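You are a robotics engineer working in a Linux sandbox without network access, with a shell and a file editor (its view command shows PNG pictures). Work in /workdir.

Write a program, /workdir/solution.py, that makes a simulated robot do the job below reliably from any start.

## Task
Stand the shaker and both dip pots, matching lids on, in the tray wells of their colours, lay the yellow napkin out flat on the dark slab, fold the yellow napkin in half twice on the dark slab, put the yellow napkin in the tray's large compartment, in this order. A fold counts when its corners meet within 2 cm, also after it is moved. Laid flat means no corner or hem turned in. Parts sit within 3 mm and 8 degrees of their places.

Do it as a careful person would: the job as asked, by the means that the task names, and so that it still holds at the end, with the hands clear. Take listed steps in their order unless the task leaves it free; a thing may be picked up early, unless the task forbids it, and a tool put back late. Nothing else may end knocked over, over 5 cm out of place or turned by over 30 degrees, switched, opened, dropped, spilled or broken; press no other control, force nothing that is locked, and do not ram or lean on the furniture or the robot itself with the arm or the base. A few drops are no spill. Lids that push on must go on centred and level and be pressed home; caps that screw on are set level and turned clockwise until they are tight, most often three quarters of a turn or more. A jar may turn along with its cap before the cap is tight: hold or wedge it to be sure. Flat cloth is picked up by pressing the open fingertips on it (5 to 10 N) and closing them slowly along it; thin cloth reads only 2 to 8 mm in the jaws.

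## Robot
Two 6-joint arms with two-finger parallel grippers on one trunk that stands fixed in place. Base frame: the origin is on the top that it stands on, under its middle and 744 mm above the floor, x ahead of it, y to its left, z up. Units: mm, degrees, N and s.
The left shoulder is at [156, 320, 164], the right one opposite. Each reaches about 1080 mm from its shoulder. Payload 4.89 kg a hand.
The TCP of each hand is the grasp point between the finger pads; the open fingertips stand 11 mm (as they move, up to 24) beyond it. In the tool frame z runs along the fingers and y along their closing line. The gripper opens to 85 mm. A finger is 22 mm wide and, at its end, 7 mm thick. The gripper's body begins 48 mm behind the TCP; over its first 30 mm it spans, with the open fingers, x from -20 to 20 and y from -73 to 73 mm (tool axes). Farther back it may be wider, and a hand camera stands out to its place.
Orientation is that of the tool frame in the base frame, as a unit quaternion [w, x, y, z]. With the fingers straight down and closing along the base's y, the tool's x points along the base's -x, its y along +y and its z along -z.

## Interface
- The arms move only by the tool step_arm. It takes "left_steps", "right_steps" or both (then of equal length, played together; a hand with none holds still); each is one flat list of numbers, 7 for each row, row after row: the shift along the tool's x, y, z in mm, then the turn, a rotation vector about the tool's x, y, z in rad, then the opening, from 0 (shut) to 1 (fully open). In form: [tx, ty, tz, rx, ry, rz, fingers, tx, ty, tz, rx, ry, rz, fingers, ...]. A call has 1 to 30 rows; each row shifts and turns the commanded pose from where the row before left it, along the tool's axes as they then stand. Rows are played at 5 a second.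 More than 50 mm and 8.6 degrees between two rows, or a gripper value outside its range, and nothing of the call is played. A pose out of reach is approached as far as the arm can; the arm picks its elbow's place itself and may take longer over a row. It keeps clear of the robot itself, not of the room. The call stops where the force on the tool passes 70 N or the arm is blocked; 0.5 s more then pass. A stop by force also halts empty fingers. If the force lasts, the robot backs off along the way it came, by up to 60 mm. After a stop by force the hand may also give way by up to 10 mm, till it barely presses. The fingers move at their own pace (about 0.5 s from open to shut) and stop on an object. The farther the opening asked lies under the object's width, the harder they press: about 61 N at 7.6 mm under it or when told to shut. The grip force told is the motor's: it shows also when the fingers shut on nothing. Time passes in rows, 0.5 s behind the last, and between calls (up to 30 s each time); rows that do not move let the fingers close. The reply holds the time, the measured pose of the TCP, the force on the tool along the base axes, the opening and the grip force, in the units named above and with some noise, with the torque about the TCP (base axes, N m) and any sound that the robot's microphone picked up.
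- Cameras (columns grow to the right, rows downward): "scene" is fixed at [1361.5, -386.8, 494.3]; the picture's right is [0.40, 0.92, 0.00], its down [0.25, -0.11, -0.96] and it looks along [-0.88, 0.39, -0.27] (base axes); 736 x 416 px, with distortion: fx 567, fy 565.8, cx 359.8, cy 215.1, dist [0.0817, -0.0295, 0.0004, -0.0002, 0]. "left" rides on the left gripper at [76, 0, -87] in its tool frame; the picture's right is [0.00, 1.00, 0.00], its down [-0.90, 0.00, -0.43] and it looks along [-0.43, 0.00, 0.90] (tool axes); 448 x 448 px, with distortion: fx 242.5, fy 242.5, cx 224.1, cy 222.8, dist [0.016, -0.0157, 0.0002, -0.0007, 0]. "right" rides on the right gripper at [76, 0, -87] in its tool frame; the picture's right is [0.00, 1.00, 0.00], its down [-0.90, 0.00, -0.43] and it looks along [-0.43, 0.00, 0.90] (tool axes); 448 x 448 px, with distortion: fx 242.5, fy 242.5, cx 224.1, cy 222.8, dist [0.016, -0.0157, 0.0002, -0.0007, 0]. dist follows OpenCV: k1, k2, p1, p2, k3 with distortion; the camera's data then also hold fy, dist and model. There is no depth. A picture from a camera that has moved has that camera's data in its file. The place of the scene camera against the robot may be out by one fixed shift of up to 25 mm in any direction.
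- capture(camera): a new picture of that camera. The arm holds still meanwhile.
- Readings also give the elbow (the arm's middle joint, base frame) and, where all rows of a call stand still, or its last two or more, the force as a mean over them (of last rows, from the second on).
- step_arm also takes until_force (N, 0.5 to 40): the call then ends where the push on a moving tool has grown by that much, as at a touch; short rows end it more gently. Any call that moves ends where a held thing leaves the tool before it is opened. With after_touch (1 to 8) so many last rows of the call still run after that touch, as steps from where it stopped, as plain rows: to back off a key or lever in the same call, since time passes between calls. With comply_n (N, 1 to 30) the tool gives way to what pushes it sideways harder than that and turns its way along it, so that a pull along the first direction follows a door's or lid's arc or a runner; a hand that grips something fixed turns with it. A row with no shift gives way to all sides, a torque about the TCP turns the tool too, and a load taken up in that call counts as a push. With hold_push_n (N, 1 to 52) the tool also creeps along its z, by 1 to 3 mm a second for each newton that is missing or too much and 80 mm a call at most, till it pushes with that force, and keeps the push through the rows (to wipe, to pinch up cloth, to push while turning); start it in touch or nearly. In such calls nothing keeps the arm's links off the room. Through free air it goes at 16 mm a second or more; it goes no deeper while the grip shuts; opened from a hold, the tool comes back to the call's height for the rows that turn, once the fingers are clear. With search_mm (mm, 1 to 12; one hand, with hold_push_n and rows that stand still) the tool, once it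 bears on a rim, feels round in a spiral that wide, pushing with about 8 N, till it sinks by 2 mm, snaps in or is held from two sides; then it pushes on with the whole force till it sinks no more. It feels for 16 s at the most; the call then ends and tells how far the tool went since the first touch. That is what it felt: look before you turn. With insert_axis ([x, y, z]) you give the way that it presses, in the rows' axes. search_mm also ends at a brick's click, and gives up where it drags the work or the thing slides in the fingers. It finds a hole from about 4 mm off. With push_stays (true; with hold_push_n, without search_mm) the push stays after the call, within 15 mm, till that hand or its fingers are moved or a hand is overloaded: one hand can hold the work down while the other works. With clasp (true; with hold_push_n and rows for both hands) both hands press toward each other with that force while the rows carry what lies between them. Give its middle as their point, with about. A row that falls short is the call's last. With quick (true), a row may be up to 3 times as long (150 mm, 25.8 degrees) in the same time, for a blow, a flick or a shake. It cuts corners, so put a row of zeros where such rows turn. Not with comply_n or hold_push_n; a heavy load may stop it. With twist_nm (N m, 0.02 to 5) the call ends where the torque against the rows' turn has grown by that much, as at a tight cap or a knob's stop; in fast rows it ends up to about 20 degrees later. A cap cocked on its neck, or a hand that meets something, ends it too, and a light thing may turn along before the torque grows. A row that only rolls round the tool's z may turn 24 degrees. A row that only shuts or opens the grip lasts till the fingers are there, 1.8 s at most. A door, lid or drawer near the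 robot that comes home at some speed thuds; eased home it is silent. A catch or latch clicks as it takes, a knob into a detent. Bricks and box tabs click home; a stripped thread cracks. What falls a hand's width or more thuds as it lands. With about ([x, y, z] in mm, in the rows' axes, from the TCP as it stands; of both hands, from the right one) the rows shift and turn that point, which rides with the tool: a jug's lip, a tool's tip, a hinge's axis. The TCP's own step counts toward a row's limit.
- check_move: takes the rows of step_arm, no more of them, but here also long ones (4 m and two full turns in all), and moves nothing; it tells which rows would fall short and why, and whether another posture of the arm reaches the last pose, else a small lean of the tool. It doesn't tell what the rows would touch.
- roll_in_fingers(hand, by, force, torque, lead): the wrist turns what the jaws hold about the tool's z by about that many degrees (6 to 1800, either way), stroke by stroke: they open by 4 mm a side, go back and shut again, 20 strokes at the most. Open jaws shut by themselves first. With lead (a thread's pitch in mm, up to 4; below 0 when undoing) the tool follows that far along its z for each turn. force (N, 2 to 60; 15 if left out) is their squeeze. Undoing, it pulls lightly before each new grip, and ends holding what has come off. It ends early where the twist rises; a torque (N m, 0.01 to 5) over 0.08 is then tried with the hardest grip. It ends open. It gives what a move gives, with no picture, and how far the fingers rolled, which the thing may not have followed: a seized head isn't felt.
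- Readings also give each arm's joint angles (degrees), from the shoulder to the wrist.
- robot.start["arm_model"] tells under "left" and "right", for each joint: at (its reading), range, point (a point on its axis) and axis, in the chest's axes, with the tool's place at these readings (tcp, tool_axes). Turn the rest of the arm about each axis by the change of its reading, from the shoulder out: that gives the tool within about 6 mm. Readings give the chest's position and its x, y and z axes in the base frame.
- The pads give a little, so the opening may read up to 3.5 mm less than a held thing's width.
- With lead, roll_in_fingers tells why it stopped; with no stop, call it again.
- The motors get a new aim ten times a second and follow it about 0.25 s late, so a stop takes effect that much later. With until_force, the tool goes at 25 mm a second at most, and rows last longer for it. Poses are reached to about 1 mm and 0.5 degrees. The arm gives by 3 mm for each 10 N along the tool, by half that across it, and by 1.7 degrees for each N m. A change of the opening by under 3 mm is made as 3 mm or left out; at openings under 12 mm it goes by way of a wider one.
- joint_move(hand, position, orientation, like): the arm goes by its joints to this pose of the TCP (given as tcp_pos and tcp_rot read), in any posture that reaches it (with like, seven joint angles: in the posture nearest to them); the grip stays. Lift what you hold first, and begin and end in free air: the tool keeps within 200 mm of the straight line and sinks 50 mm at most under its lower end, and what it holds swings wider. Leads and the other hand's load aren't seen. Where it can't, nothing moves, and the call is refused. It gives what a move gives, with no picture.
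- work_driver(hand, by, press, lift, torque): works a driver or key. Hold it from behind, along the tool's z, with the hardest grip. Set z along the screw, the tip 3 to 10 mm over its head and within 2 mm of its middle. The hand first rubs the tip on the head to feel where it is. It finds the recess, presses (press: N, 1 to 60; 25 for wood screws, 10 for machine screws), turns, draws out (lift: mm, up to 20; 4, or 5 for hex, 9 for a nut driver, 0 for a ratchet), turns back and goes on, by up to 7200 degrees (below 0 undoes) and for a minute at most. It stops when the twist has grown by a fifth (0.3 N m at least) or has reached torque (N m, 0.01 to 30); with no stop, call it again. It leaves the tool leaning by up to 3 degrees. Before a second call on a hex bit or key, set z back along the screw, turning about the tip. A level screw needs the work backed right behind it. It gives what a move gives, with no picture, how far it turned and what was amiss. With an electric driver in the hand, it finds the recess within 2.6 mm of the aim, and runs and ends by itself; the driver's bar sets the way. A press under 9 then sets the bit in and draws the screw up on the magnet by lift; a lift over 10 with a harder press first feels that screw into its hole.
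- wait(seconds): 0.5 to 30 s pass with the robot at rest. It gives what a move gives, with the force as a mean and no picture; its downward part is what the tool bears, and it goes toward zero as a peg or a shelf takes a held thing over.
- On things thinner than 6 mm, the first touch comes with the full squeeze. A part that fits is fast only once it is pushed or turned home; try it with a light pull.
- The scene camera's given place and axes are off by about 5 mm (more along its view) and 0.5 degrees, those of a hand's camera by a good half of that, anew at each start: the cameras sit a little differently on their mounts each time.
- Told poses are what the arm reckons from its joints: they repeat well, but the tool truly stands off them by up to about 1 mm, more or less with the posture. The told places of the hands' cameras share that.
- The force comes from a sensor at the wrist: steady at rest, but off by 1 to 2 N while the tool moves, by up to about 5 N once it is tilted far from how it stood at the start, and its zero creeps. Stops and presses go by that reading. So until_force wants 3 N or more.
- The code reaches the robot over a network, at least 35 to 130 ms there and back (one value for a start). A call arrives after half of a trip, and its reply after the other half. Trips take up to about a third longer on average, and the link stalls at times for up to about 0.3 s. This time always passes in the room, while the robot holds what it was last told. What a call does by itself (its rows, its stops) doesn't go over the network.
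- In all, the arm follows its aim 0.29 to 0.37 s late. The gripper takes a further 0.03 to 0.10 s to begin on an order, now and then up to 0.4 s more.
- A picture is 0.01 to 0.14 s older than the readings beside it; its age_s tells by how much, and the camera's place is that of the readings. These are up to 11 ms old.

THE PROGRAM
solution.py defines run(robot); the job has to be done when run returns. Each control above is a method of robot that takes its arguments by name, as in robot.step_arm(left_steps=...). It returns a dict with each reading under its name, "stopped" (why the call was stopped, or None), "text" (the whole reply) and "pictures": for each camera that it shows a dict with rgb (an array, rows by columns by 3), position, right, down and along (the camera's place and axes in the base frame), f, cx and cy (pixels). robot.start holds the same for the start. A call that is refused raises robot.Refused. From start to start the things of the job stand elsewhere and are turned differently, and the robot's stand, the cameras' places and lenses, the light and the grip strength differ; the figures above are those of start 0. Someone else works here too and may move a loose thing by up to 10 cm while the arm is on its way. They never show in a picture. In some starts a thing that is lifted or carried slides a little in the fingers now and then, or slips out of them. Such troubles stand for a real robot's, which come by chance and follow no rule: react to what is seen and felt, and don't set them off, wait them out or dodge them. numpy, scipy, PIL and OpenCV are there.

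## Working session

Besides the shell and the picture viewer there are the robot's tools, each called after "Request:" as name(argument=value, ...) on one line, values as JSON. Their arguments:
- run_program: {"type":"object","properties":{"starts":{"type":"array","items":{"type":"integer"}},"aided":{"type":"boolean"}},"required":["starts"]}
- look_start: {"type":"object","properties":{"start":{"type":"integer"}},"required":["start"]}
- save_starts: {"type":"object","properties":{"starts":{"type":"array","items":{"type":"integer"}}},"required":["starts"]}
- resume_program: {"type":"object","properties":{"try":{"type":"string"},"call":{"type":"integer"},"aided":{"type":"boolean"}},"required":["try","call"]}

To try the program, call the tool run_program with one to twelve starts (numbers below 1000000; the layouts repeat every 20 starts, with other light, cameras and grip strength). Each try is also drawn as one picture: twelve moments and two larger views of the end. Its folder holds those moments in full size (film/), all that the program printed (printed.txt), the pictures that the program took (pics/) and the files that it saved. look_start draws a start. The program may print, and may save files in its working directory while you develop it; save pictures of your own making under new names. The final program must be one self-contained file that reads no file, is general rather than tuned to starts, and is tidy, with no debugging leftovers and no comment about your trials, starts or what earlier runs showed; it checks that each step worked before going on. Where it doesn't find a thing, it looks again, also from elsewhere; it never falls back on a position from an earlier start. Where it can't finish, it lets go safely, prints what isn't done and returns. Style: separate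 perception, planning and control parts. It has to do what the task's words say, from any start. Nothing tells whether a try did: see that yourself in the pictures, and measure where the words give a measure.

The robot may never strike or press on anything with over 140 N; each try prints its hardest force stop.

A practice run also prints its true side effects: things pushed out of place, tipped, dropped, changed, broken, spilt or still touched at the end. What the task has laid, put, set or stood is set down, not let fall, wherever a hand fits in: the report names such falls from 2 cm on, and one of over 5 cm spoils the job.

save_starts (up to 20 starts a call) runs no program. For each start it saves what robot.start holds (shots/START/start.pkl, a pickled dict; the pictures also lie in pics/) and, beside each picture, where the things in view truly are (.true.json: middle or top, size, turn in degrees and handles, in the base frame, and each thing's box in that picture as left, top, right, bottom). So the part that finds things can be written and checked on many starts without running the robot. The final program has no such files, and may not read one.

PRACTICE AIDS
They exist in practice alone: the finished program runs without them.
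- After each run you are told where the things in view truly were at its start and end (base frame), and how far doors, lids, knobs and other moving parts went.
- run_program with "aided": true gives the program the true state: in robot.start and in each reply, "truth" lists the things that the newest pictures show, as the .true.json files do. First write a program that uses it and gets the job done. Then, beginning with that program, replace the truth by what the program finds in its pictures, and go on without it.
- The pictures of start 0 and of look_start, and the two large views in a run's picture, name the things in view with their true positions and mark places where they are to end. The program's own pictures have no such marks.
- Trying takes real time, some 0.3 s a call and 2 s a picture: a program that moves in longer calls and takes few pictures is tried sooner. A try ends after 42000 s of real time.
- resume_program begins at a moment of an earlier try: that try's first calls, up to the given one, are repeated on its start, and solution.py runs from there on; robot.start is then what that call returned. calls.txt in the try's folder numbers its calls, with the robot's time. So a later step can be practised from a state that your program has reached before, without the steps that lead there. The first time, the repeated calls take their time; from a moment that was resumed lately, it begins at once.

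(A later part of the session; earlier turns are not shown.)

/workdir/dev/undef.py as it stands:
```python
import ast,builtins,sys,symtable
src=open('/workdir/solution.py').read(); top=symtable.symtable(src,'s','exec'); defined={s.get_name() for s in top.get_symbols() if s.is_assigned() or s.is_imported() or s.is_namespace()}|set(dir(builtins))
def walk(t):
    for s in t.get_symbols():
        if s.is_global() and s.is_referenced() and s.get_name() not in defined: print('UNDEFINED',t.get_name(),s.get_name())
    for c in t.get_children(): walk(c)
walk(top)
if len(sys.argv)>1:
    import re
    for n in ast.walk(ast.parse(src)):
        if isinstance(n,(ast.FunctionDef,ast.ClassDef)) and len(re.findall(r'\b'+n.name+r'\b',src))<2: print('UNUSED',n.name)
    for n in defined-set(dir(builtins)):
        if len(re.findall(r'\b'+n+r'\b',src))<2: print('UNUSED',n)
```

View /tmp/m.png

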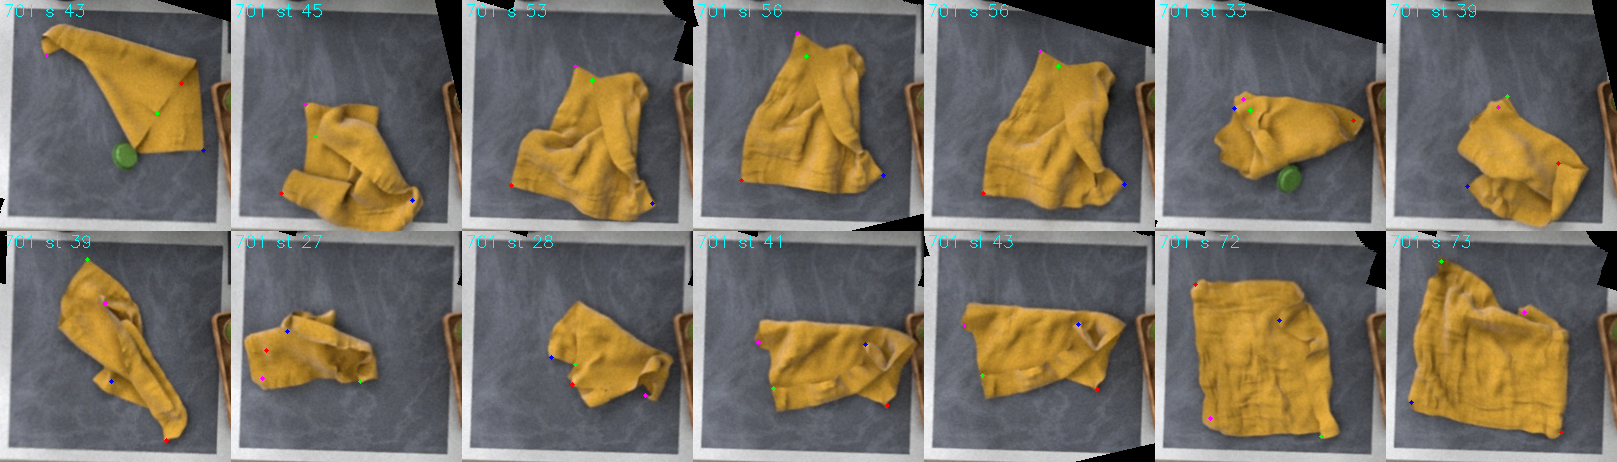

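```bash
cd /workdir; wc -l src/*; cat dev/fin.sh; cat dev/mt.sh; cat dev/ed.py
```

```text
   150 src/00_head.py
   181 src/10_view.py
   325 src/15_things.py
    75 src/17_strays.py
   126 src/20_napkin.py
    95 src/30_kin.py
   206 src/40_plan.py
   433 src/45_drape.py
   204 src/50_control.py
   129 src/52_draping.py
   153 src/55_eyes.py
   166 src/60_rigid.py
   129 src/70_folding.py
    25 src/90_run.py
  2397 total
#!/bin/bash
cd /workdir; cat src/*.py > solution.py; python3 -m py_compile solution.py; python3 dev/undef.py x; wc solution.py
#!/bin/bash
cd /workdir; rm -rf /tmp/mock/000_start3; dev/mk.sh "$@"; MOCK=1 python3 dev/mock.py 3 runs/021_start303/cap001.pk | tail -4; grep -E "TROUBLE|Error|line " /tmp/mock/000_start3/log.txt | tail -4 | cut -c1-200; wc -l /tmp/mock/000_start3/rec.jsonl
def sub(f,a,b,n=1):
    f='/workdir/'+f; s=open(f).read(); assert a in s,(f,a); open(f,'w').write(s.replace(a,b,n))
def cut(f,a,b,new):
    f='/workdir/'+f; s=open(f).read(); i=s.index(a); j=s.index(b,i) if b else len(s); open(f,'w').write(s[:i]+new+s[j:])
```

```bash
cd /workdir; cat src/45_drape.py
```

```text
# ======================================================================================
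# Planning: cloth
# ======================================================================================

# Two hands stand `half` to either side of the middle; 0 means one hand. The fingers close along the forward
# heading, `yaw`. The middle is where they meet; open, they stand `ahead` of it. `hang` is the length of cloth
# that hangs under them once it is lifted. A hand with a forward `lean` scoops the cloth up at the table's edge;
# one without comes down on it from above.
Grasp = namedtuple("Grasp", "middle yaw half opening hang ahead lean", defaults=(0, 0))
Lay = namedtuple("Lay", "end yaw centre cost")  # where the grasp's middle and the cloth's end up; 0 is the best cost
Hold = namedtuple("Hold", "side turn tilt")  # one hand's side (1 is left), and its orientation against the heading


class Sheet(namedtuple("Sheet", "centre yaw length width folds crease skew", defaults=(0, 0, 0))):
    """The cloth as a rectangle.

    `yaw` points to the side that is to be scooped up next. The last crease lies on that side's left (1) or right (-1).
    The loose corners of the far side lie by `skew` farther to the left.
    """

    @classmethod
    def of(cls, napkin, yaw, side, folds=0, crease=0):
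        """The sheet between a napkin's tips, of which the loose ones count most.

        The near side may droop, so the length goes mainly by the cloth's known `side`.
        """
        (yaw, (far, near)), weights = napkin.ends(yaw), 0.5 + 0.4 * np.array([crease, -crease])
        length = 0.75 * side / max(folds, 1) + 0.25 * (near - far)[:, 0].mean()
        centre = (far[:, 0] @ weights + length / 2) * heading(yaw) + near[:, 1].mean() * heading(yaw + 90)
        return cls(centre, yaw, length, np.ptp(near[:, 1]), folds, crease, (far - near)[:, 1] @ weights)

    @property
    def overhang(self):
        """How far the near side is to stick out over the table's edge; the fewer its layers, the sooner it droops."""
        return (24.0, 27.0, 28.0)[self.folds]

    def place(self, back, left):
        """The place so far behind the near side's middle, and to its left."""
        return self.centre + (self.length / 2 - back) * heading(self.yaw) + left * heading(self.yaw + 90)


class Move(namedtuple("Move", "grasp lay leans holds worth", defaults=(None, -np.inf))):
    """One move of the cloth. Its stances are rows of x, y, z, yaw, half, forward lean and opening (0 while holding)."""

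    LEANS = ((0, 35), (0, 20), (0, 0))  # the choice of forward leans at the two ends of the laying, the best first
    RELEASE, AWAY = 30, (22, 26)  # the opening that lets go, and the step forward and up that follows
    PACE = 12

    def over_grasp(self, ahead, up, opening=0.0, lean=0.0, spread=0.0):
        middle, yaw, half = self.grasp[:3]
        return [*middle + at_height(ahead * heading(yaw), up), yaw, half and half + spread, lean, opening]

    def over_end(self, ahead, up, opening=0.0, lean=0.0):
        yaw = self.grasp.yaw + wrap(self.lay.yaw - self.grasp.yaw)
        return [*self.lay.end + at_height(ahead * heading(yaw), up), yaw, max(self.grasp.half - 1.5, 0), lean, opening]

    def beyond_brink(self, out, up, opening):
        """The stance with the lower fingertip so far out from the table's edge."""
        lean = self.grasp.lean
        return self.over_grasp(np.sign(lean) * (out - opening / 2 * heading(lean)[0]), up, opening, lean)

    def reaching(self):
        _, _, _, opening, _, ahead, lean = self.grasp
        hover = self.over_grasp(ahead + lean / 2, TRAVEL_HEIGHT + 20, opening, spread=15)
        if lean:
            under = 17 - opening * abs(heading(lean)[1])
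            return [hover, *(self.beyond_brink(*place, opening) for place in ((50, 30), (45, under), (8, under)))]
        return [hover, self.over_grasp(ahead, 45, opening), self.over_grasp(ahead, 5, opening)]

    def taking(self):
        if self.grasp.lean:
            return [self.beyond_brink(8, 2, self.grasp.opening), self.beyond_brink(2, 4, 9)]
        return [self.over_grasp(0, 5, spread=-1.5), self.over_grasp(0, 25, spread=-1.5)]

    def leaving(self):
        (ahead, up), lean = self.AWAY, self.leans[1]
        return [self.over_end(0, 8, self.RELEASE, lean), self.over_end(ahead, 8 + up, self.RELEASE, lean)]

    def patting(self):
        return []

    def rising(self):
        lean = min(self.leans[1], 0)
        return [self.over_end(20 + 2 * lean, TRAVEL_HEIGHT + 20, self.RELEASE, lean)]

    def stances(self):
        begin, end, way = self.phases()
        return np.array([*begin, *way[1:-1], *end])

    def phases(self):
        """The stances of the move's beginning, of its end, and of the way from one to the other."""
        yield [*self.reaching(), *self.taking()]
        yield [*self.laying(), *self.leaving(), *self.patting(), *self.rising()]
        yield [self.taking()[-1], *self.carrying(), self.laying()[0]]

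    def cloth_room(self, site):
        return np.inf

    @staticmethod
    def poses(stances, hold):
        """A hand's poses at stances, whose heights are those of the lowest corner of a fingertip."""
        stances = np.asarray(stances)
        rots = Rotation.from_euler("ZY", stances[:, [3, 5]], degrees=True).as_matrix() @ tool_rot(hold.turn, hold.tilt)
        aside = hold.side * stances[:, 4] - 8 * np.sign(hold.turn * hold.tilt)
        raised = 11 * abs(rots[:, 2, 0]) + (7 + stances[:, 6] / 2) * abs(rots[:, 2, 1])
        tips = stances[:, :3] + np.c_[(aside * heading(stances[:, 3] + 90)).T, raised]
        return Pose(tips - tip_reach(stances[:, 6:]) * rots[..., 2], rots)

    def stations(self, stances):
        """Stances as stations for `Arms.glide`."""
        ways = [map(Pose, *self.poses(stances, hold)) for hold in self.holds.values()]
        return [{hand: (pose, stance[6]) if stance[6] else pose for hand, pose in zip(self.holds, poses)}
                for stance, *poses in zip(stances, *ways)]


class Drape(Move):
    """The cloth is lifted till it hangs, and laid down again in a forward sweep.

    It is lifted by LIFT before it travels, and arrives with its end CRUISE above the table. That end brushes the
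    table for the length BRUSH while the hands sink by DIP, and is drawn on by DRAG while the rest is laid.
    """

    LIFT, CRUISE, BRUSH, DIP, DRAG = 180, 40, 110, 24, 25

    def carrying(self):
        hang, inward = self.grasp.hang, -np.sign(self.grasp.ahead + self.grasp.lean)
        lifted = self.over_grasp(inward * min(self.LIFT, hang) / 2, self.LIFT, spread=-1.5)
        return np.linspace(lifted, np.add(self.laying()[0], [0, 0, self.CRUISE - 20, 0, 0, 0, 0]), 9)

    def laying(self):
        hang, (early, late) = self.grasp.hang, self.leans
        run = hang - self.DIP + self.DRAG + self.BRUSH
        return [self.over_end(-run - 10, hang + 20, lean=early), self.over_end(-run, hang + 2, lean=early),
                *np.linspace(self.over_end(self.BRUSH - run, hang - self.DIP, lean=early), self.over_end(-25, 23, lean=late), 3),
                self.over_end(0, 8, lean=late)]

    def cloth_room(self, site):
        """The room that the hanging cloth leaves to things on its way."""
        things = joined(TRUNK, site.obstacles(), None if isinstance(self, Stow) else site.tray_rims())
        stances = np.array([*self.carrying()[2:], *self.laying()])
        width = max(self.grasp.half + 22, 85) * np.c_[heading(stances[:, 3] + 90).T, np.zeros(len(stances))]
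        drop = np.minimum(stances[:, 2:3] - self.lay.end[2], self.grasp.hang) * UP
        strips = [(stances[:, :3] + t * width, stances[:, :3] + t * width - drop, 6) for t in np.linspace(-1, 1, 9)]
        return gap(capsules(strips), things).min()


class Spread(Drape):
    LIFT, CRUISE, BRUSH, DIP, DRAG = 80, 60, 60, 30, 0
    LEANS, AWAY, PACE = ((0, -25), (0, 0), (20, 0), (-20, -20)), (30, 2), 20


class Flatten(Spread):
    LEANS, AWAY = ((0, 30), (0, 15), (0, 0), (-20, -10)), (36, 8)


class Trail(Spread):
    LIFT, CRUISE, DRAG = 400, 90, 50


class Stow(Drape):
    LIFT, CRUISE, BRUSH, DIP, DRAG = 230, 100, 110, 28, 14
    LEANS, AWAY = ((0, 35), (0, 20), (20, 20), (0, 0)), (30, 22)
    PEEL = 0.95  # how far the hand moves over the cloth for each mm that it rises

    def carrying(self):
        """It is peeled off the table, so that the raised part stands upright and can't sag to either side of the hand."""
        inward = -np.sign(self.grasp.lean) * self.PEEL
        return [*(self.over_grasp(inward * up, up) for up in (25, self.grasp.hang)), *super().carrying()]


class TightStow(Stow):
    BRUSH, DIP, DRAG = 50, 24, 10


class Turnover(Move):
    """One end of the cloth is turned over onto the other, like a page."""

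    LEANS, AWAY = ((0, 40), (0, 25), (0, 10), (-10, 0), (-20, -10)), (36, 8)
    RISE, ROUNDNESS = 0.82, 1.45  # the arc's height, as a share of the page's length; 1 is a triangle and 2 an ellipse

    def over_end(self, ahead, up, opening=0.0, lean=0.0):
        """The flatter the hands end, the farther on the hem comes to lie."""
        return super().over_end(ahead + 0.13 * self.leans[1], up, opening, lean)

    def carrying(self):
        angles = np.linspace(0, 180, 13)[1:-1]
        back, up = heading(angles) / np.linalg.norm(heading(angles), self.ROUNDNESS, axis=0)
        start, end = np.array([self.over_grasp(0, 8), self.over_end(0, 8)])
        arc = (start + end + back[:, None] * (start - end)) / 2
        arc[:, 2] += self.RISE * self.grasp.hang * up
        arc[:, 5] = np.interp(angles, (0, 60, 120, 180), (self.grasp.lean, self.leans[0], *self.leans))
        return arc

    def laying(self):
        return [self.over_end(0, 8, lean=self.leans[1])]

    def patting(self):
        """The way down onto the hem, which the fingers have bent up, and back."""
        return [self.over_end(12, up, 14, min(self.leans[1], 0)) for up in (35, 5, 25)]


class Slide(Move):
    """The fingertips rest on the cloth and draw it over the table."""

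    LEANS, PACE = ((0, 0),), 6

    def taking(self):
        return self.reaching()[-1:]

    def carrying(self):
        start, end = np.array(self.taking() + self.laying())
        swing, way = end[3] - start[3], np.linspace(start, end, 7)
        for stance, share in zip(way, np.linspace(0, 1, 7)):
            chord = share * np.sinc(share * swing / 360) / np.sinc(swing / 360) * (end - start)[:3]
            stance[:3] = start[:3] + turn(UP, (share - 1) * swing / 2) @ chord
        return way

    def laying(self):
        return [self.over_end(0, 5, self.grasp.opening)]

    def leaving(self):
        return []

    def rising(self):
        return [self.over_end(0, up, self.grasp.opening) for up in (15, 45, TRAVEL_HEIGHT + 20)]


class ClothPlanner:
    """Chooses where the napkin is gripped and laid, and with which hands in which postures."""

    ENOUGH = 16.0
    HEM_DEPTH, TIP_OPENING = 36.5, 38.0
    SCOOP_LEANS = (55, 40, 30)
    LONE_INSET, LONE_COST = 74.0, 35.0
    HEM_INSET, FOLD_INSETS, TIP_INSET, CORNER_INSET = 22.0, (20.0, 14.0), 60.0, 46.0

    def __init__(self, planner):
        self.planner, self.site = planner, planner.site

    def trailing(self, napkin, side, way):
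        """The move that pinches up the top layer near the tip that lies some way, so that the napkin falls open."""
        ways = {way: 0.1 * abs(wrap(way - 90)) for way in range(0, 360, 45)}
        hang = np.sqrt(2) * side - self.TIP_INSET
        for place, yaw in napkin.tips(way, self.TIP_INSET):
            grasps = [Grasp(self.site.ground(place), yaw + off, 0, self.TIP_OPENING, hang) for off in (0, 180)]
            trail = self._choose(Trail, grasps, self._lays(side, 0, side / 2, ways, self._near(45)))
            if trail:
                return trail
        return None

    def spreading(self, napkin, side):
        """The move that pinches the napkin up along a stretch of hem that ends in a corner.

        It is laid down so that the other hem from that corner faces the table's front edge.
        """
        edges = [edge for edge in napkin.edges(50) if 0.4 * side < span(edge.start, edge.end) < 1.08 * side and edge.square.any()]
        for edge in sorted(edges, key=lambda edge: -span(edge.start, edge.end) - 200 * edge.square.sum()):
            along = unit(edge.end - edge.start)
            insets = [np.interp(span(edge.start, edge.end), (200, 280), (32 if square else 13, 48)) for square in edge.square]
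            ends = edge.start + insets[0] * along, edge.end - insets[1] * along
            grasp = self._edge_grasp(np.mean(ends, axis=0), bearing(along) - 90, span(*ends) / 2, self.HEM_DEPTH, side)
            ways = {way + off: 0.25 * abs(off) for way in np.array([90, -90])[edge.square] for off in range(-40, 41, 10)}
            spread = self._choose(Spread, [grasp], self._lays(side, side / 2, side / 2 - self.HEM_DEPTH, ways, self._near(45)))
            if spread:
                return spread
        return None

    def flattening(self, sheet):
        """The move that scoops the napkin up by both corners of a hem and lays it out, if it can with the same face up."""
        middle, side = self._on_brink(sheet.centre, sheet.yaw), sheet.length
        ways = {way + off: 0.3 * abs(off) + 0.05 * abs(way - 180) for way in (0, 90, 180, 270) for off in (0, 5, -5)}
        lays = self._lays(side, side, side / 2 - sheet.overhang, ways, self._near(12))
        return first(self._choose(Flatten, self._scoops(middle, face, sheet.width / 2 - self.HEM_INSET, side - sheet.overhang), lays)
                     for face in (1, -1))

    def folding(self, sheet):
        """The move that turns the side that sticks out over onto the opposite one. At a pinch, one hand folds it again."""
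        ahead, options = at_height(heading(sheet.yaw), 0), []
        both, one = (sheet.width / 2 - self.FOLD_INSETS[sheet.folds], 0, 0), (0, sheet.crease * (self.LONE_INSET - sheet.width / 2), self.LONE_COST)
        for half, aside, cost in (both, one) if sheet.folds else (both,):
            hinge = self.site.ground(sheet.place(sheet.length / 2, aside))
            middle, centre = self._on_brink(hinge, sheet.yaw), self.site.ground(sheet.place(0.75 * sheet.length, 0))
            end = 2 * hinge - middle + sheet.skew * np.cross(UP, ahead)
            options += [(grasp, Lay(end, 2 * sheet.yaw - grasp.yaw, centre, cost)) for grasp in self._scoops(middle, -1, half, span(middle, hinge))]
        return self._choose_among(Turnover, options)

    def stowing(self, sheet):
        """The move that takes the folded napkin by its four hems and lays it in the tray.

        It is held nearer to the loose corners than to the crease, which is stiffer, so that neither side flops over.
        """
        (centre, yaw, _), hang = self.site.tray.compartment, sheet.length - sheet.overhang
        aside = sheet.crease * (self.CORNER_INSET - sheet.width / 2)
        middle = self._on_brink(sheet.place(0, aside), sheet.yaw)
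        options = [(grasp, Lay(centre + turn(UP, way) @ [hang - sheet.length / 2, face * aside, 0], way, centre, 30 - 30 * face))
                   for face in (1, -1) for grasp in self._scoops(middle, face, 0, hang) for way in yaw + np.arange(0, 360, 90)]
        return first(self._choose_among(kind, options) for kind in (Stow, TightStow))

    def part_at_brink(self, napkin, side):
        """The sheet behind the stretch of cloth that lies across the table's front edge; its width may be 0."""
        yaw = self.site.slab.yaw
        place = self._on_brink(napkin.centre, yaw)[:2] + 3 * heading(yaw)
        right, left = napkin.chord(place, heading(yaw + 90))
        return Sheet(place + (left + right) / 2 * heading(yaw + 90), yaw, side, left - right)

    def sticks_out(self, sheet):
        """Whether a sheet's side sticks out over the table's front edge as far as a scoop needs."""
        slab = self.site.slab
        ends = np.array([sheet.place(sheet.overhang, share * sheet.width) for share in (-0.4, 0.4)])
        return abs((ends - slab.centre[:2]) @ heading(slab.yaw) - self.site.brink).max() < 13

    def sliding(self, sheets, then):
        """The move that slides the cloth till the side of one of some sheets sticks out.

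        `then` plans the move to follow, which should have some reach to spare.
        """
        return first(self._choose_among(Slide, [option for sheet in sheets for option in self._slides(sheet, then, spare)])
                     for spare in (14, 0))

    def drawing(self, napkin, goal):
        """The move by which one hand draws the napkin, as it lies, till its middle is on a place."""
        way = goal[:2] - napkin.centre
        place = self.site.ground(napkin.centre + max(napkin.chord(napkin.centre, unit(way))[1] - 55, 0) * unit(way))
        grasp = Grasp(place, bearing(way) + 90, 0, 64, 0)
        return self._choose(Slide, [grasp], [Lay(place + at_height(way, 0), grasp.yaw, self.site.ground(goal), 0)])

    def _slides(self, sheet, then, spare):
        """The (grasp, lay) pairs that bring a sheet to the table's edge. While it turns, it should trail behind its crease."""
        slab, grasp, ample = self.site.slab, self._press(sheet), sheet._replace(length=sheet.length + spare)
        swing = wrap(slab.yaw - sheet.yaw)
        offset = turn(UP, swing) @ at_height(grasp.middle[:2] - sheet.centre, 0)
        drawn = (grasp.middle - offset - slab.centre) @ slab.axes()[:, 1] + sheet.crease * sheet.length * abs(swing) / 180
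        for aside in (-140, -100, -75, -50, -25, 0, 25, 50, 75, 100, 140):
            goal, on_slab = self._at_brink(sheet, drawn + aside), abs(drawn + aside) + sheet.width / 2 < slab.half
            following = abs(swing) < 135 and on_slab and then(self._at_brink(ample, drawn + aside))
            if following and then(goal):
                centre, pushed = at_height(goal.centre, self.site.level), max(-sheet.crease * aside, 0)
                yield grasp, Lay(centre + offset, grasp.yaw + swing, centre, 0.15 * abs(aside) + 0.3 * pushed - following.worth)

    def _press(self, sheet):
        """Where fingertips rest to slide a sheet: behind its hem, or on its crease, where the layers can't shift."""
        back, crease = sheet.overhang + 22, sheet.crease * (sheet.width / 2 - 8 - 6 * sheet.folds)
        place, yaw, half, opening = ((sheet.place(back, 0), 0, sheet.width / 2 - 30, 10),
                                     (sheet.place(sheet.length / 2, crease), 90 * sheet.crease, sheet.length / 2 - back, 10),
                                     (sheet.place(back + 26, crease), 0, 0, 64))[sheet.folds]
        return Grasp(self.site.ground(place), sheet.yaw + yaw, half, opening, 0)

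    def _at_brink(self, sheet, left):
        """A sheet as it lies with its side sticking out, so far to the left of the slab's middle."""
        slab = self.site.slab
        centre = slab.centre + slab.axes() @ [self.site.brink + sheet.overhang - sheet.length / 2, left, 0]
        return sheet._replace(centre=centre[:2], yaw=slab.yaw)

    def _scoops(self, middle, face, half, hang):
        """Grasps at the table's front edge, heading outward (face 1) or inward (-1)."""
        return [Grasp(middle, self.site.slab.yaw + 90 - 90 * face, half, FULL_OPENING, hang, lean=face * lean) for lean in self.SCOOP_LEANS]

    def _on_brink(self, place, yaw):
        """Where the line from a place along a heading crosses the table's front edge."""
        slab = self.site.slab
        way = (self.site.brink - (place[:2] - slab.centre[:2]) @ heading(slab.yaw)) / heading(yaw - slab.yaw)[0]
        return at_height(place[:2] + way * heading(yaw), self.site.level)

    def _edge_grasp(self, place, yaw, half, depth, length):
        """One finger pins the cloth at a depth from its edge, and the other pushes the edge up to it."""
        opening = depth + 8
        return Grasp(self.site.ground(place - depth * heading(yaw)), yaw, half, opening, length - depth, ahead=opening / 2)

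    @staticmethod
    def _near(best):
        """Places round one that lies so far ahead of the slab's middle, with their costs."""
        return {(best + ahead, left): 0.12 * np.hypot(ahead, left) for ahead in (0, 12, 24) for left in (0, 28, -28, 40, -40)}

    def _lays(self, depth, width, lead, ways, places):
        """Lays that leave a cloth of this size on the slab, its middle `lead` behind the hands.

        `ways` and `places` hold headings and places in the slab's frame, with their costs.
        """
        slab, lays = self.site.slab, []
        corners = np.array(list(itertools.product((-depth / 2, depth / 2), (-width / 2, width / 2), [0])))
        for way, place in itertools.product(ways, places):
            centre, axes = slab.centre + slab.axes() @ at_height(place, 0), turn(UP, slab.yaw + way)
            if slab.beyond(centre + corners @ axes.T).max() < -4:
                lays.append(Lay(centre + lead * axes[:, 0], slab.yaw + way, centre, ways[way] + places[place]))
        return lays

    def _choose(self, kind, grasps, lays):
        return self._choose_among(kind, itertools.product(grasps, lays))

    def _choose_among(self, kind, options):
        """The best move of a kind with one of some (grasp, lay) pairs; None if there is none."""
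        moves = [(lay.cost + 0.04 * abs(wrap(lay.yaw - grasp.yaw)) + 6 * rank - 1.5 * abs(grasp.lean), kind(grasp, lay, leans))
                 for (grasp, lay), (rank, leans) in itertools.product(options, enumerate(kind.LEANS))]
        best, most = None, -np.inf
        for cost, move in sorted(moves, key=lambda option: option[0]):
            if most > self.ENOUGH - cost - 6:
                break
            for hands in (HANDS, HANDS[::-1]) if move.grasp.half else zip(HANDS):
                worths = np.inf
                for phase in move.phases():
                    worths = np.minimum(worths, self._worths(hands, tuple(map(tuple, np.round(phase, 1)))) - cost)
                    if worths.max() <= most:
                        break
                if worths.max() > most and move.cloth_room(self.site) > 0:
                    choice, most = np.unravel_index(worths.argmax(), worths.shape), worths.max()
                    best = move._replace(holds={hand: self._holds(hands, hand)[index] for hand, index in zip(hands, choice)}, worth=most)
        return best

    @staticmethod
    def _holds(hands, hand):
        """The holds that one of some hands, listed from left to right, can choose from."""
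        return [Hold(len(hands) - 1 - 2 * hands.index(hand), *way) for way in itertools.product((90, -90), (0, 15, -15, 30, -30))]

    @functools.lru_cache(maxsize=9999)
    def _worths(self, hands, stances):
        """How well hands get through stances, with an axis for each hand's holds; minus infinity where they don't."""
        openings, rooms, links, costs = np.array(stances)[:, 6], [], [], []
        for hand in hands:
            holds = self._holds(hands, hand)
            postures = arm_joints(hand, stack([Move.poses(stances, hold) for hold in holds]))
            room = self.planner.room(hand, postures, openings, things=joined(self.site.obstacles(), self.site.tray_rims())).min(-1)
            room[(abs(np.diff(postures, axis=1)) > 100).any((1, 2))] = 0
            if len(hands) == 1 and room.max() > 1:
                room[room > 1] = np.minimum(room[room > 1], self.planner.room_from_resting(hand, postures[room > 1]))
            rooms.append(room)
            links.append([arm_shape(hand, row, openings)[1] if free > 1 else None for row, free in zip(postures, room)])
            costs.append([(hold.tilt / 10) ** 2 for hold in holds])
        room = functools.reduce(np.minimum.outer, rooms)
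        for a, b in np.argwhere(room > 1) if len(hands) == 2 else ():
            room[a, b] = min(room[a, b], mutual_room(links[0][a], links[1][b]).min(), stand_room(links[1][b], links[0][a]).min())
        return np.where(room > 1, np.minimum(room, self.ENOUGH), -np.inf) - functools.reduce(np.add.outer, np.array(costs))
```

```bash
cd /workdir; cat src/70_folding.py src/52_draping.py src/90_run.py
```

```text
# ======================================================================================
# The job: the napkin
# ======================================================================================

class Folding:
    """Lays the napkin out flat, folds it twice and puts it into the tray."""

    CRUMPLED, FLAT, HALVED, QUARTERED, STOWED = range(5)
    STEPS = ("napkin laid out flat", "napkin folded once", "napkin folded twice", "napkin in the tray")
    MOVES, WAYS = 30, 5

    def __init__(self, eyes):
        self.eyes, self.arms, self.site = eyes, eyes.arms, eyes.site
        self.draping = Draping(eyes.arms)
        self.stage, self.missed = self.CRUMPLED, False
        self.side, self.widest = 1.54 * self.site.slab.half, 0.0
        self.place, self.reach = self.site.slab.centre, 225
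        self.creases, self.tip, self.flattenings = [], 0.0, 0

    def run(self):
        """Returns the steps that are not done."""
        for moves_left in range(self.MOVES, -1, -1):
            try:
                napkin = self.inspect()
                if self.stage == self.STOWED or not moves_left:
                    break
                self.advance(napkin)
            except Trouble as trouble:
                print("Trouble: %s." % trouble)
                self.arms.let_go()
                self.arms.planner.unreached.clear()
        return self.STEPS[self.stage:]

    def inspect(self):
        """Sees how far the napkin has got. A step back is believed only after a second look."""
        if self.stage == self.QUARTERED:
            self.eyes.check_tray()
        for wider in (1.0, 1.2):
            napkin = self.eyes.see_napkin(self.place, wider * self.reach)
            if self.judge(napkin) >= self.stage:
                break
        if self.judge(napkin) > self.stage == self.CRUMPLED:
            self.side = 1.016 * np.sqrt(napkin.area)
        self.stage = self.judge(napkin)
        self.creases = [*self.creases, self.site.slab.yaw][:np.clip(self.stage - self.FLAT, 0, 2)]
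        return napkin

    def judge(self, napkin):
        _, _, *sides = napkin.box(0)
        short, long = np.sort(sides) / self.side
        neat = napkin.area > 0.885 * np.prod(sides) and short > 0.46
        if short > 0.9 and (neat if self.stage >= self.FLAT else self.laid_out(napkin)):
            return self.FLAT
        if self.stage >= self.FLAT and neat and short < 0.55 and long > 0.92:
            return self.HALVED
        if self.stage >= self.HALVED and neat and long < 0.56:
            return self.STOWED if self.site.tray.compartment.beyond(napkin.outline).max() < 4 else self.QUARTERED
        return self.CRUMPLED

    def laid_out(self, napkin):
        """Whether the napkin lies flat on the slab. The more often it has been laid out, the wider the limits."""
        on_slab = self.site.slab.beyond(napkin.outline).max() < 14 * np.clip(self.flattenings, 1, 3)
        return on_slab and napkin.is_flat(max(self.flattenings / 3, 1))

    def sheets(self, napkin):
        """The napkin's rectangle, for each side by which it can be scooped up next."""
        if self.stage == self.FLAT:
            return [Sheet.of(napkin, self.site.slab.yaw, self.side)]
        if self.stage == self.HALVED:
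            return [Sheet.of(napkin, self.creases[0] - 90 * crease, self.side, 1, crease) for crease in (1, -1)]
        return [Sheet.of(napkin, self.creases[0] + 180, self.side, 2, np.sign(wrap(self.creases[0] - self.creases[1])))]

    def moves(self, napkin):
        """The moves that would bring the napkin on, the best first; None for each that can't be made."""
        planner, slab, compartment = ClothPlanner(self.eyes.planner), self.site.slab, self.site.tray.compartment
        outside = planner.part_at_brink(napkin, self.side)
        if self.stage == self.CRUMPLED:
            step, sheets = planner.flattening, [Sheet(*hem) for hem in napkin.hems(slab.yaw, self.side)]
            ready = [outside] if outside.width > 0.75 * self.side else []
        else:
            step, sheets = planner.stowing if self.stage == self.QUARTERED else planner.folding, self.sheets(napkin)
            ready = filter(planner.sticks_out, sheets)
        if not self.missed:
            yield from map(step, ready)
        if outside.width > 0.4 * self.side:
            yield planner.drawing(napkin, napkin.centre - 55 * heading(slab.yaw))
        if self.stage == self.QUARTERED and compartment.beyond(napkin.centre) < 0:
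            yield planner.drawing(napkin, compartment.centre)
        else:
            yield planner.sliding(sheets, step)
        if self.stage == self.CRUMPLED and napkin.area > min(1.04 * self.widest, 0.7 * self.side ** 2):
            yield planner.spreading(napkin, self.side)
            if span(napkin.centre, slab.centre) > 45:
                yield planner.drawing(napkin, slab.centre)
        yield planner.trailing(napkin, self.side, self.tip)

    def advance(self, napkin):
        """Makes the next move, by the first way that the arms can go."""
        for _ in range(self.WAYS):
            move = first(self.moves(napkin))
            if move is None:
                break
            try:
                self.missed = not self.draping.run(move, self.note)
            except NoWay:
                continue
            if isinstance(move, Trail):
                self.widest, self.tip = 0.0, self.tip + 90 * self.missed
            elif isinstance(move, Spread):
                self.widest = max(self.widest, napkin.area)
            return
        raise Trouble("the arms don't reach it")

    def note(self, move):
        """Keeps track of where the napkin lies after a move, which ways its creases face, and where its loosest tip is."""
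        self.place = move.lay.centre
        if isinstance(move, Slide):
            self.creases = [crease + wrap(move.lay.yaw - move.grasp.yaw) for crease in self.creases]
        elif isinstance(move, Turnover):
            self.creases = [*self.creases, self.site.slab.yaw]
        elif isinstance(move, Stow):
            self.creases = [move.lay.yaw + np.sign(move.grasp.lean) * (crease - self.site.slab.yaw) for crease in self.creases]
        else:
            self.creases = []
            self.flattenings += isinstance(move, Flatten)
        self.tip = bearing(-heading(self.creases).sum(-1)) if self.creases else move.lay.yaw + 180
        self.reach = (225, 200, 140)[len(self.creases)]


class Draping:
    """Plays the moves of the cloth."""

    SLIDING_PRESSES, PRESSES = {1: 9.0, 2: 6.0}, (6.0, 8.0, 10.0)
    GENTLE_OPENING, LEAST_WIDTH, LEAST_SQUEEZE = 2.0, 1.0, 4.0

    def __init__(self, arms):
        self.arms = arms

    def run(self, move, done):
        """Plays a whole move, and calls `done` with it once the cloth lies. Returns whether the fingers got hold of it."""
        arms, reach = self.arms, move.stations(move.reaching())
        hover, *later = move.stations(move.stances())
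        arms.travel({hand: pose for hand, (pose, _) in hover.items()}, later)
        arms.move(*reach, step=25)
        held = (self.slide if isinstance(move, Slide) else self.carry)(move)
        if held:
            done(move)
            self.leave(move)
        else:
            self.follow(reach[::-1], 20)
        arms.grip({hand: FULL_OPENING for hand in move.holds})
        return held

    def carry(self, move):
        """Takes the cloth up, lets it come to rest and lays it on its place."""
        if not (self.scoop if move.grasp.lean else self.take)(move):
            return False
        way, laying = move.stations(move.carrying()), move.stations(move.laying())
        if isinstance(move, Drape):
            self.follow(way, 30)
            self.secure(move.holds)
            way = laying[:1] * 4
        self.follow(way + laying, move.PACE)
        return True

    def slide(self, move):
        arms, way, press = self.arms, move.stations(move.carrying()), self.SLIDING_PRESSES[len(move.holds)]
        arms.press(move.holds, press)
        rises = {hand: (arms.aim[hand].pos[2] - pose.pos[2]) * UP for hand, (pose, _) in way[0].items()}
        self.follow([{hand: shifted(station[hand][0], rises[hand]) for hand in rises} for station in way], move.PACE, hold_push_n=press)
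        return True

    def leave(self, move):
        """Lets go of the cloth, pats it down where it was held and lifts the hands."""
        if move.leaving():
            opened, aside = move.stations(move.leaving())
            self.arms.glide(opened, opened, opened)
            self.follow([aside], 10)
        if move.patting():
            self.follow(move.stations(move.patting()), 6, gradual=True)
        self.follow(move.stations(move.rising()), 25, gradual=True)

    def scoop(self, move):
        """Closes the fingers round the cloth that sticks out over the table's edge. Returns whether all hold."""
        risen, closing = move.stations(move.taking())
        try:
            self.follow([risen], 5, until_force=10)
        except Trouble:
            self.arms.planner.site.brink += 3  # a finger has met the table from below
            return False
        self.follow([closing], 5, gradual=True)
        self.arms.grip({hand: 0 for hand in move.holds})
        return not self.empty(move)

    def empty(self, move):
        return [hand for hand in move.holds if self.arms.width(hand) < self.LEAST_WIDTH]

    def take(self, drape):
        """Pinches the cloth and raises it a little; a hand that comes up empty tries again. Returns whether all hold."""
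        arms, empty = self.arms, list(drape.holds)
        *_, ready, low, raised = drape.stations(drape.reaching() + drape.taking())
        for press in self.PRESSES:
            self.pinch(drape.grasp, empty, press)
            if not isinstance(drape, Trail):
                arms.grip({hand: 0 for hand in empty})
            self.follow([raised], 12)
            self.secure(drape.holds)
            empty = self.empty(drape)
            if not empty:
                return True
            arms.grip({hand: drape.grasp.opening for hand in empty})
            arms.glide({**low, **{hand: ready[hand] for hand in empty}}, step=10)
        arms.grip({hand: drape.grasp.opening for hand in drape.holds})
        return False

    def pinch(self, grasp, hands, press):
        """Presses the open fingertips on the cloth and closes them slowly along it, no harder than it takes."""
        arms = self.arms
        arms.press(hands, press)
        self.close(grasp, hands, self.GENTLE_OPENING)
        arms.glide({hand: shifted(arms.aim[hand], (2 + arms.GIVE * press) * UP) for hand in hands})
        self.secure(hands)

    def close(self, grasp, hands, goal):
        """Closes the fingers step by step, with their tips on one level."""
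        arms, start = self.arms, self.arms.opening[hands[0]]

        def closing(aim, opening):
            slide = at_height(grasp.ahead * (opening - start) / grasp.opening * heading(grasp.yaw), 0.7 * (opening < 9))
            return shifted(aim, slide - (tip_reach(opening) - tip_reach(start)) * aim.rot[:, 2]), opening

        openings = np.linspace(start, goal, int((start - goal) / 7) + 2)[1:]
        self.check(arms.play({hand: [closing(arms.aim[hand], opening) for opening in openings] for hand in hands}))

    def secure(self, hands):
        """Shuts those hands fully that don't feel the cloth."""
        loose = {hand: 0 for hand in hands if self.arms.squeeze(hand) < self.LEAST_SQUEEZE}
        if loose:
            self.arms.grip(loose)

    def follow(self, stations, step, **how):
        """Goes through stations, and goes on if a hand falters or the cloth leaves it; any other stop is trouble."""
        for tries_left in (4, 3, 2, 1, 0):
            stopped = self.arms.glide(*stations, step=step, **how)
            if not (stopped == Arms.FELL_SHORT and tries_left or self.check(stopped)):
                return
            distances = [sum(np.linalg.norm(pose_of(to).pos - self.arms.aim[hand].pos) for hand, to in station.items())
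                         for station in stations]
            stations = stations[-max(np.argmin(distances[::-1]), 1):]

    @staticmethod
    def check(stopped):
        """Returns whether a call ended because cloth left a hand; any other stop is trouble."""
        if stopped and "left the tool" not in stopped:
            raise Trouble("a move with the napkin " + stopped)
        return bool(stopped)


# ======================================================================================
# The job
# ======================================================================================

def get_bearings(eyes):
    """Returns whether the table has been found and measured."""
    for _ in range(3):
        try:
            eyes.find_bearings()
            return True
        except Trouble as trouble:
            print("Trouble: %s." % trouble)
            eyes.arms.let_go()
    return False


def run(robot):
    """Does the job's steps in their order, as far as they work out, and prints those that aren't done."""
    eyes = Eyes(Arms(robot, Planner(Site())))
    setting = Setting(eyes)
    unfolded = Folding(eyes).run() if get_bearings(eyes) and setting.run() else Folding.STEPS
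    undone = [*("%s %s in its place" % key for key in setting.undone()), *unfolded]
    print("Not done: %s." % "; ".join(undone) if undone else "Done.")
```

```bash
cd /workdir; cat src/20_napkin.py; cat dev/an25.py
```

```text
# ======================================================================================
# Perception: the napkin
# ======================================================================================

# A straight stretch of the outline, with the cloth on its left; `square` tells at which ends it makes a right angle.
Edge = namedtuple("Edge", "start end square")


def fit_line(points):
    """A place on the line through points, and its direction from the first of them toward the last."""
    direction, place = cv2.fitLine(points.astype(np.float32), cv2.DIST_L1, 0, 0.01, 0.01).reshape(2, 2).astype(float)
    return place, direction * np.copysign(1, direction @ (points[-1] - points[0]))


def find_napkin(views, grid, on_wood):
    """The napkin on a grid of 1 mm, if the views show all of it. `on_wood` marks where the ground is yellowish too."""
    colours = np.array([cv2.GaussianBlur(view.colours(grid), (5, 5), 1.0) for view in views])
    seen = np.isfinite(colours).all(-1)
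    colours = np.take_along_axis(np.nan_to_num(colours), seen.argmax(0)[None, ..., None], axis=0)[0]
    red, green, blue = np.moveaxis(tone(colours), -1, 0)
    gold = (green - blue) * (red - green > -0.04) * (red - green < 0.8 * (green - blue))
    full = np.sort(gold, axis=None)[-9000]
    cloth = np.uint8(gold > full * np.where(on_wood, 0.76, 0.5))
    cloth = cv2.morphologyEx(cv2.morphologyEx(cloth, cv2.MORPH_OPEN, disc(3)), cv2.MORPH_CLOSE, disc(5))
    outlines = cv2.findContours(cloth, cv2.RETR_EXTERNAL, cv2.CHAIN_APPROX_NONE)[0]
    if full < 0.55 or not outlines:
        return None
    cells = tuple(max(outlines, key=cv2.contourArea)[:, 0, ::-1].T)
    napkin = Napkin(grid[cells][:, :2])
    return napkin if napkin.area > 8000 and ndimage.binary_erosion(seen.any(0), iterations=3)[cells].all() else None


class Napkin:
    """The napkin as its outline, which runs counterclockwise, shows it from above."""

    def __init__(self, outline):
        self.outline = outline
        self.contour = outline.astype(np.float32)
        moments = cv2.moments(self.contour[:, None])
        self.area = moments["m00"]
        self.centre = np.array([moments["m10"], moments["m01"]]) / self.area

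    def depth(self, place):
        """How far a place lies inside the outline."""
        return cv2.pointPolygonTest(self.contour, (float(place[0]), float(place[1])), True)

    def chord(self, place, direction):
        """How far the cloth reaches back (below 0) and ahead from a place along a direction."""
        offsets = self.outline - place
        sides = offsets @ left_of(direction) > 0
        crossings = offsets[sides != np.roll(sides, 1)] @ direction
        if self.depth(place) < 1:
            return np.zeros(2)
        return np.array([crossings[crossings < 0].max(), crossings[crossings > 0].min()])

    def edges(self, band):
        """The straight stretches of the outline, cut to where a band of this depth along them is all cloth."""
        bends = cv2.approxPolyDP(self.contour, 8, True)[:, 0]
        marks = sorted(np.linalg.norm(self.outline - bend, axis=1).argmin() for bend in bends)
        for begin, end in zip(marks, marks[1:] + [marks[0] + len(self.outline)]):
            points = self.outline.take(range(begin + 8, end - 8), axis=0, mode="wrap")
            if len(points) > 50:
                place, along = fit_line(points)
                rim, shallow, middle, deep = (self.chord(place + depth * left_of(along), along) for depth in (6, 25, band, 85))
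                back, ahead = max(rim[0], shallow[0], middle[0]), min(rim[1], shallow[1], middle[1])
                square = (abs(deep - shallow) < 14) & (abs(middle - shallow) < 12) & (abs(rim - shallow) < 25)
                yield Edge(place + back * along, place + ahead * along, square)

    def hems(self, yaw, side):
        """The boxes of the whole cloth behind each hem that lies open from corner to corner and faces about a heading."""
        for start, end, _ in self.edges(25):
            facing = bearing(end - start) - 90
            if self.area > 0.55 * side ** 2 and 0.8 * side < span(start, end) < 1.08 * side and abs(wrap(facing - yaw)) < 50:
                yield (start + end) / 2 - side / 2 * heading(facing), facing, side, span(start, end)

    def corners(self):
        """The corners of the four-sided figure that the outline follows best."""
        corners = cv2.boxPoints(cv2.minAreaRect(self.contour)).astype(float)
        for reach in (40, 14, 7):
            lines = []
            for start, end in zip(corners, np.roll(corners, -1, axis=0)):
                along, offsets = unit(end - start), self.outline - (start + end) / 2
                near = (abs(offsets @ along) < 0.4 * span(start, end)) & (abs(offsets @ left_of(along)) < reach)
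                place, along = fit_line(self.outline[near]) if near.sum() > 30 else (start, along)
                lines.append([*left_of(along), -left_of(along) @ place])
            crossings = np.cross(np.roll(lines, 1, axis=0), lines)
            corners = crossings[:, :2] / crossings[:, 2:]
        return corners

    def box(self, yaw):
        """The smallest rectangle round the outline: its middle, its axis nearest to a heading, its length that way, its width."""
        centre, sides, angle = cv2.minAreaRect(self.contour)
        axis = yaw + wrap(angle - yaw, 90)
        return (np.array(centre), axis, *(sides if abs(wrap(axis - angle, 180)) < 45 else sides[::-1]))

    def ends(self, yaw):
        """The box's axis nearest to a heading, and the tips in that axis's frame: those behind and ahead, right and left."""
        axis, tips = self.box(yaw)[1], []
        for signs in itertools.product((-1, 1), repeat=2):
            points = self.outline @ turn(UP, axis)[:2, :2] * signs
            near = np.linalg.norm(points - points[points.sum(1).argmax()], axis=1) < 12
            tips.append(signs * points[near].max(0))
        return axis, np.reshape(tips, (2, 2, 2))

    def is_flat(self, slack=1.0):
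        """Whether it shows as a full square, with no corner or hem turned in. `slack` widens the limits."""
        corners = self.corners()
        chords = np.array([[np.ptp(self.chord((start + end) / 2, unit(end - start)))
                            for start, end in np.linspace(*corners[sides, :], 11)[1::2]]
                           for sides in ([[0, 3], [1, 2]], [[0, 1], [3, 2]])])
        flaws = (np.ptp(chords, axis=1).max() / 15, np.ptp(chords.mean(1)) / 10, -min(map(self.depth, corners)) / 11.5,
                 abs(span(*corners[::2]) - span(*corners[1::2])) / 25,
                 (1.007 - self.area / cv2.contourArea(corners.astype(np.float32))) / 0.01)
        return max(flaws) < slack

    def tips(self, way, inset):
        """Places so far behind the outline's tips, with the headings of these, from the tip that lies some way on."""
        for off in (0, 90, -90, 180):
            offsets = self.outline - self.centre
            tip = self.outline[(offsets @ heading(way + off) + np.linalg.norm(offsets, axis=1)).argmax()]
            near = self.outline[np.linalg.norm(self.outline - tip, axis=1) < 1.3 * inset]
            outward = unit(tip - near.mean(0))
            if self.depth(tip - inset * outward) > 10:
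                yield tip - inset * outward, bearing(outward)
"""error budget of both folds"""
import sys,glob,json
exec(''.join(open(f).read() for f in sorted(glob.glob('/workdir/src/*.py'))))
def reg(name,y,**X):
    A=np.c_[np.ones(len(y)),*X.values()] if X else np.ones((len(y),1)); w=np.linalg.lstsq(A,y,rcond=None)[0]; e=y-A@w
    print('  %-14s sd %.1f -> %.1f max %.1f '%(name,np.std(y),np.sqrt((e**2).sum()/(len(y)-len(w))),abs(e).max()),'c %.1f'%w[0],*['%s %.2f'%(k,v) for k,v in zip(X,w[1:])])
D={'f1':[],'f2':[]}
for run in sys.argv[1:]:
  for d in sorted(glob.glob('/workdir/runs/%s_*'%run)):
    try: R=[json.loads(l) for l in open(d+'/rec.jsonl')]
    except: continue
    for i,r in enumerate(R):
        if r['tag'] not in D or not r.get('held') or len(r['holds'])<2 or r['grasp']['lean']==-30 or 'Pd' not in r: continue
        C0,C1=np.array(r['C0']),np.array(r['C1']); mv=np.linalg.norm(C1-C0,axis=1)>150
        if mv.sum()!=2: continue
        O=np.array(R[i-1]['outline']); yaw,(far,near)=Napkin(O).ends(r['slab'][1]); F=turn(UP,yaw); z=r['slab'][0][2]*UP
        C0,C1,Cd,Pd,g,e=((np.array(v)-z)@F for v in(C0,C1,r['Cd'],r['Pd'],r['grasp']['middle'],r['lay']['end']))
        for k in(0,1):
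            on=abs(C0[:,1]-far[k,1])<60
            if not on.any(): continue
            b,m=on&~mv,on&mv; P=Pd[abs(Pd[:,1]-far[k,1]).argmin()]; out=2*k-1
            D[r['tag']].append(dict(err=C1[b,0].mean()-C1[m,0].mean(),ey=out*(C1[m,1].mean()-C1[b,1].mean()),far=far[k,0]-C0[b,0].mean(),farz=C0[b,2].max(),near=near[k,0]-C0[m,0].mean(),nearz=C0[m,2].mean(),nearzz=C0[m,2].max(),
              flap=C0[m,0].mean()-g[0],flap3=np.hypot(C0[m,0]-g[0],C0[m,2]-2).mean(),vflap=near[k,0]-g[0],gap=P[0]-C0[b,0].mean(),vgap=P[0]-far[k,0],lean=r['leans'][1],side=r['side']-320,vlen=near[k,0]-far[k,0]-320,out=P[0]-C1[m,0].mean(),shift=(C0-C1)[b,0].mean(),dsp=np.ptp(C0[b,0]),
              dy=out*(C0[m,1].mean()-C0[b,1].mean()+e[1]-g[1]),vdy=out*(near[k,1]-far[k,1]+e[1]-g[1]),dn=near[k,0]-near[:,0].mean(),df=far[k,0]-far[:,0].mean(),name=d[-4:]))
for t,L in D.items():
    L=[l for l in L if abs(l['err'])<28]; V={k:np.array([l[k] for l in L]) for k in L[0]}; globals().update(V); print(t,len(L))
    reg('far',far,z=farz,dsp=dsp); reg('near',near,z=nearz,zz=nearzz); reg('out',out,flap=flap3,lean=lean); reg('shift',shift,flap=flap3,gap=gap)
    reg('err true',err,flap=flap3,gap=gap,lean=lean); reg('err true2d',err,flap=flap,gap=gap,lean=lean); reg('err true2d+s',err,flap=flap,gap=gap,lean=lean,side=side); reg('err seen',err,flap=vflap,gap=vgap,lean=lean,side=side); reg('err seen+z',err,flap=vflap,gap=vgap,lean=lean,side=side,fz=farz,nz=nearzz)
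    reg('ey true',ey,dy=dy); reg('ey seen',ey,dy=vdy)
    y=err+vgap-vflap; print('   side',side.mean().round(1),side.std().round(1),'vlen',vlen.mean().round(1),vlen.std().round(1),'err',err.mean().round(1))
    reg('y',y,lean=lean); reg('y',y,lean=lean,short=side-vlen); reg('y',y,lean=lean,short=side-vlen,dl=dn-df); reg('y',y,lean=lean,side=side,vlen=vlen); reg('y',y,lean=lean,side=side,vlen=vlen,vflap=vflap,dn=dn,df=df); reg('err',err,dn=dn,df=df)
```

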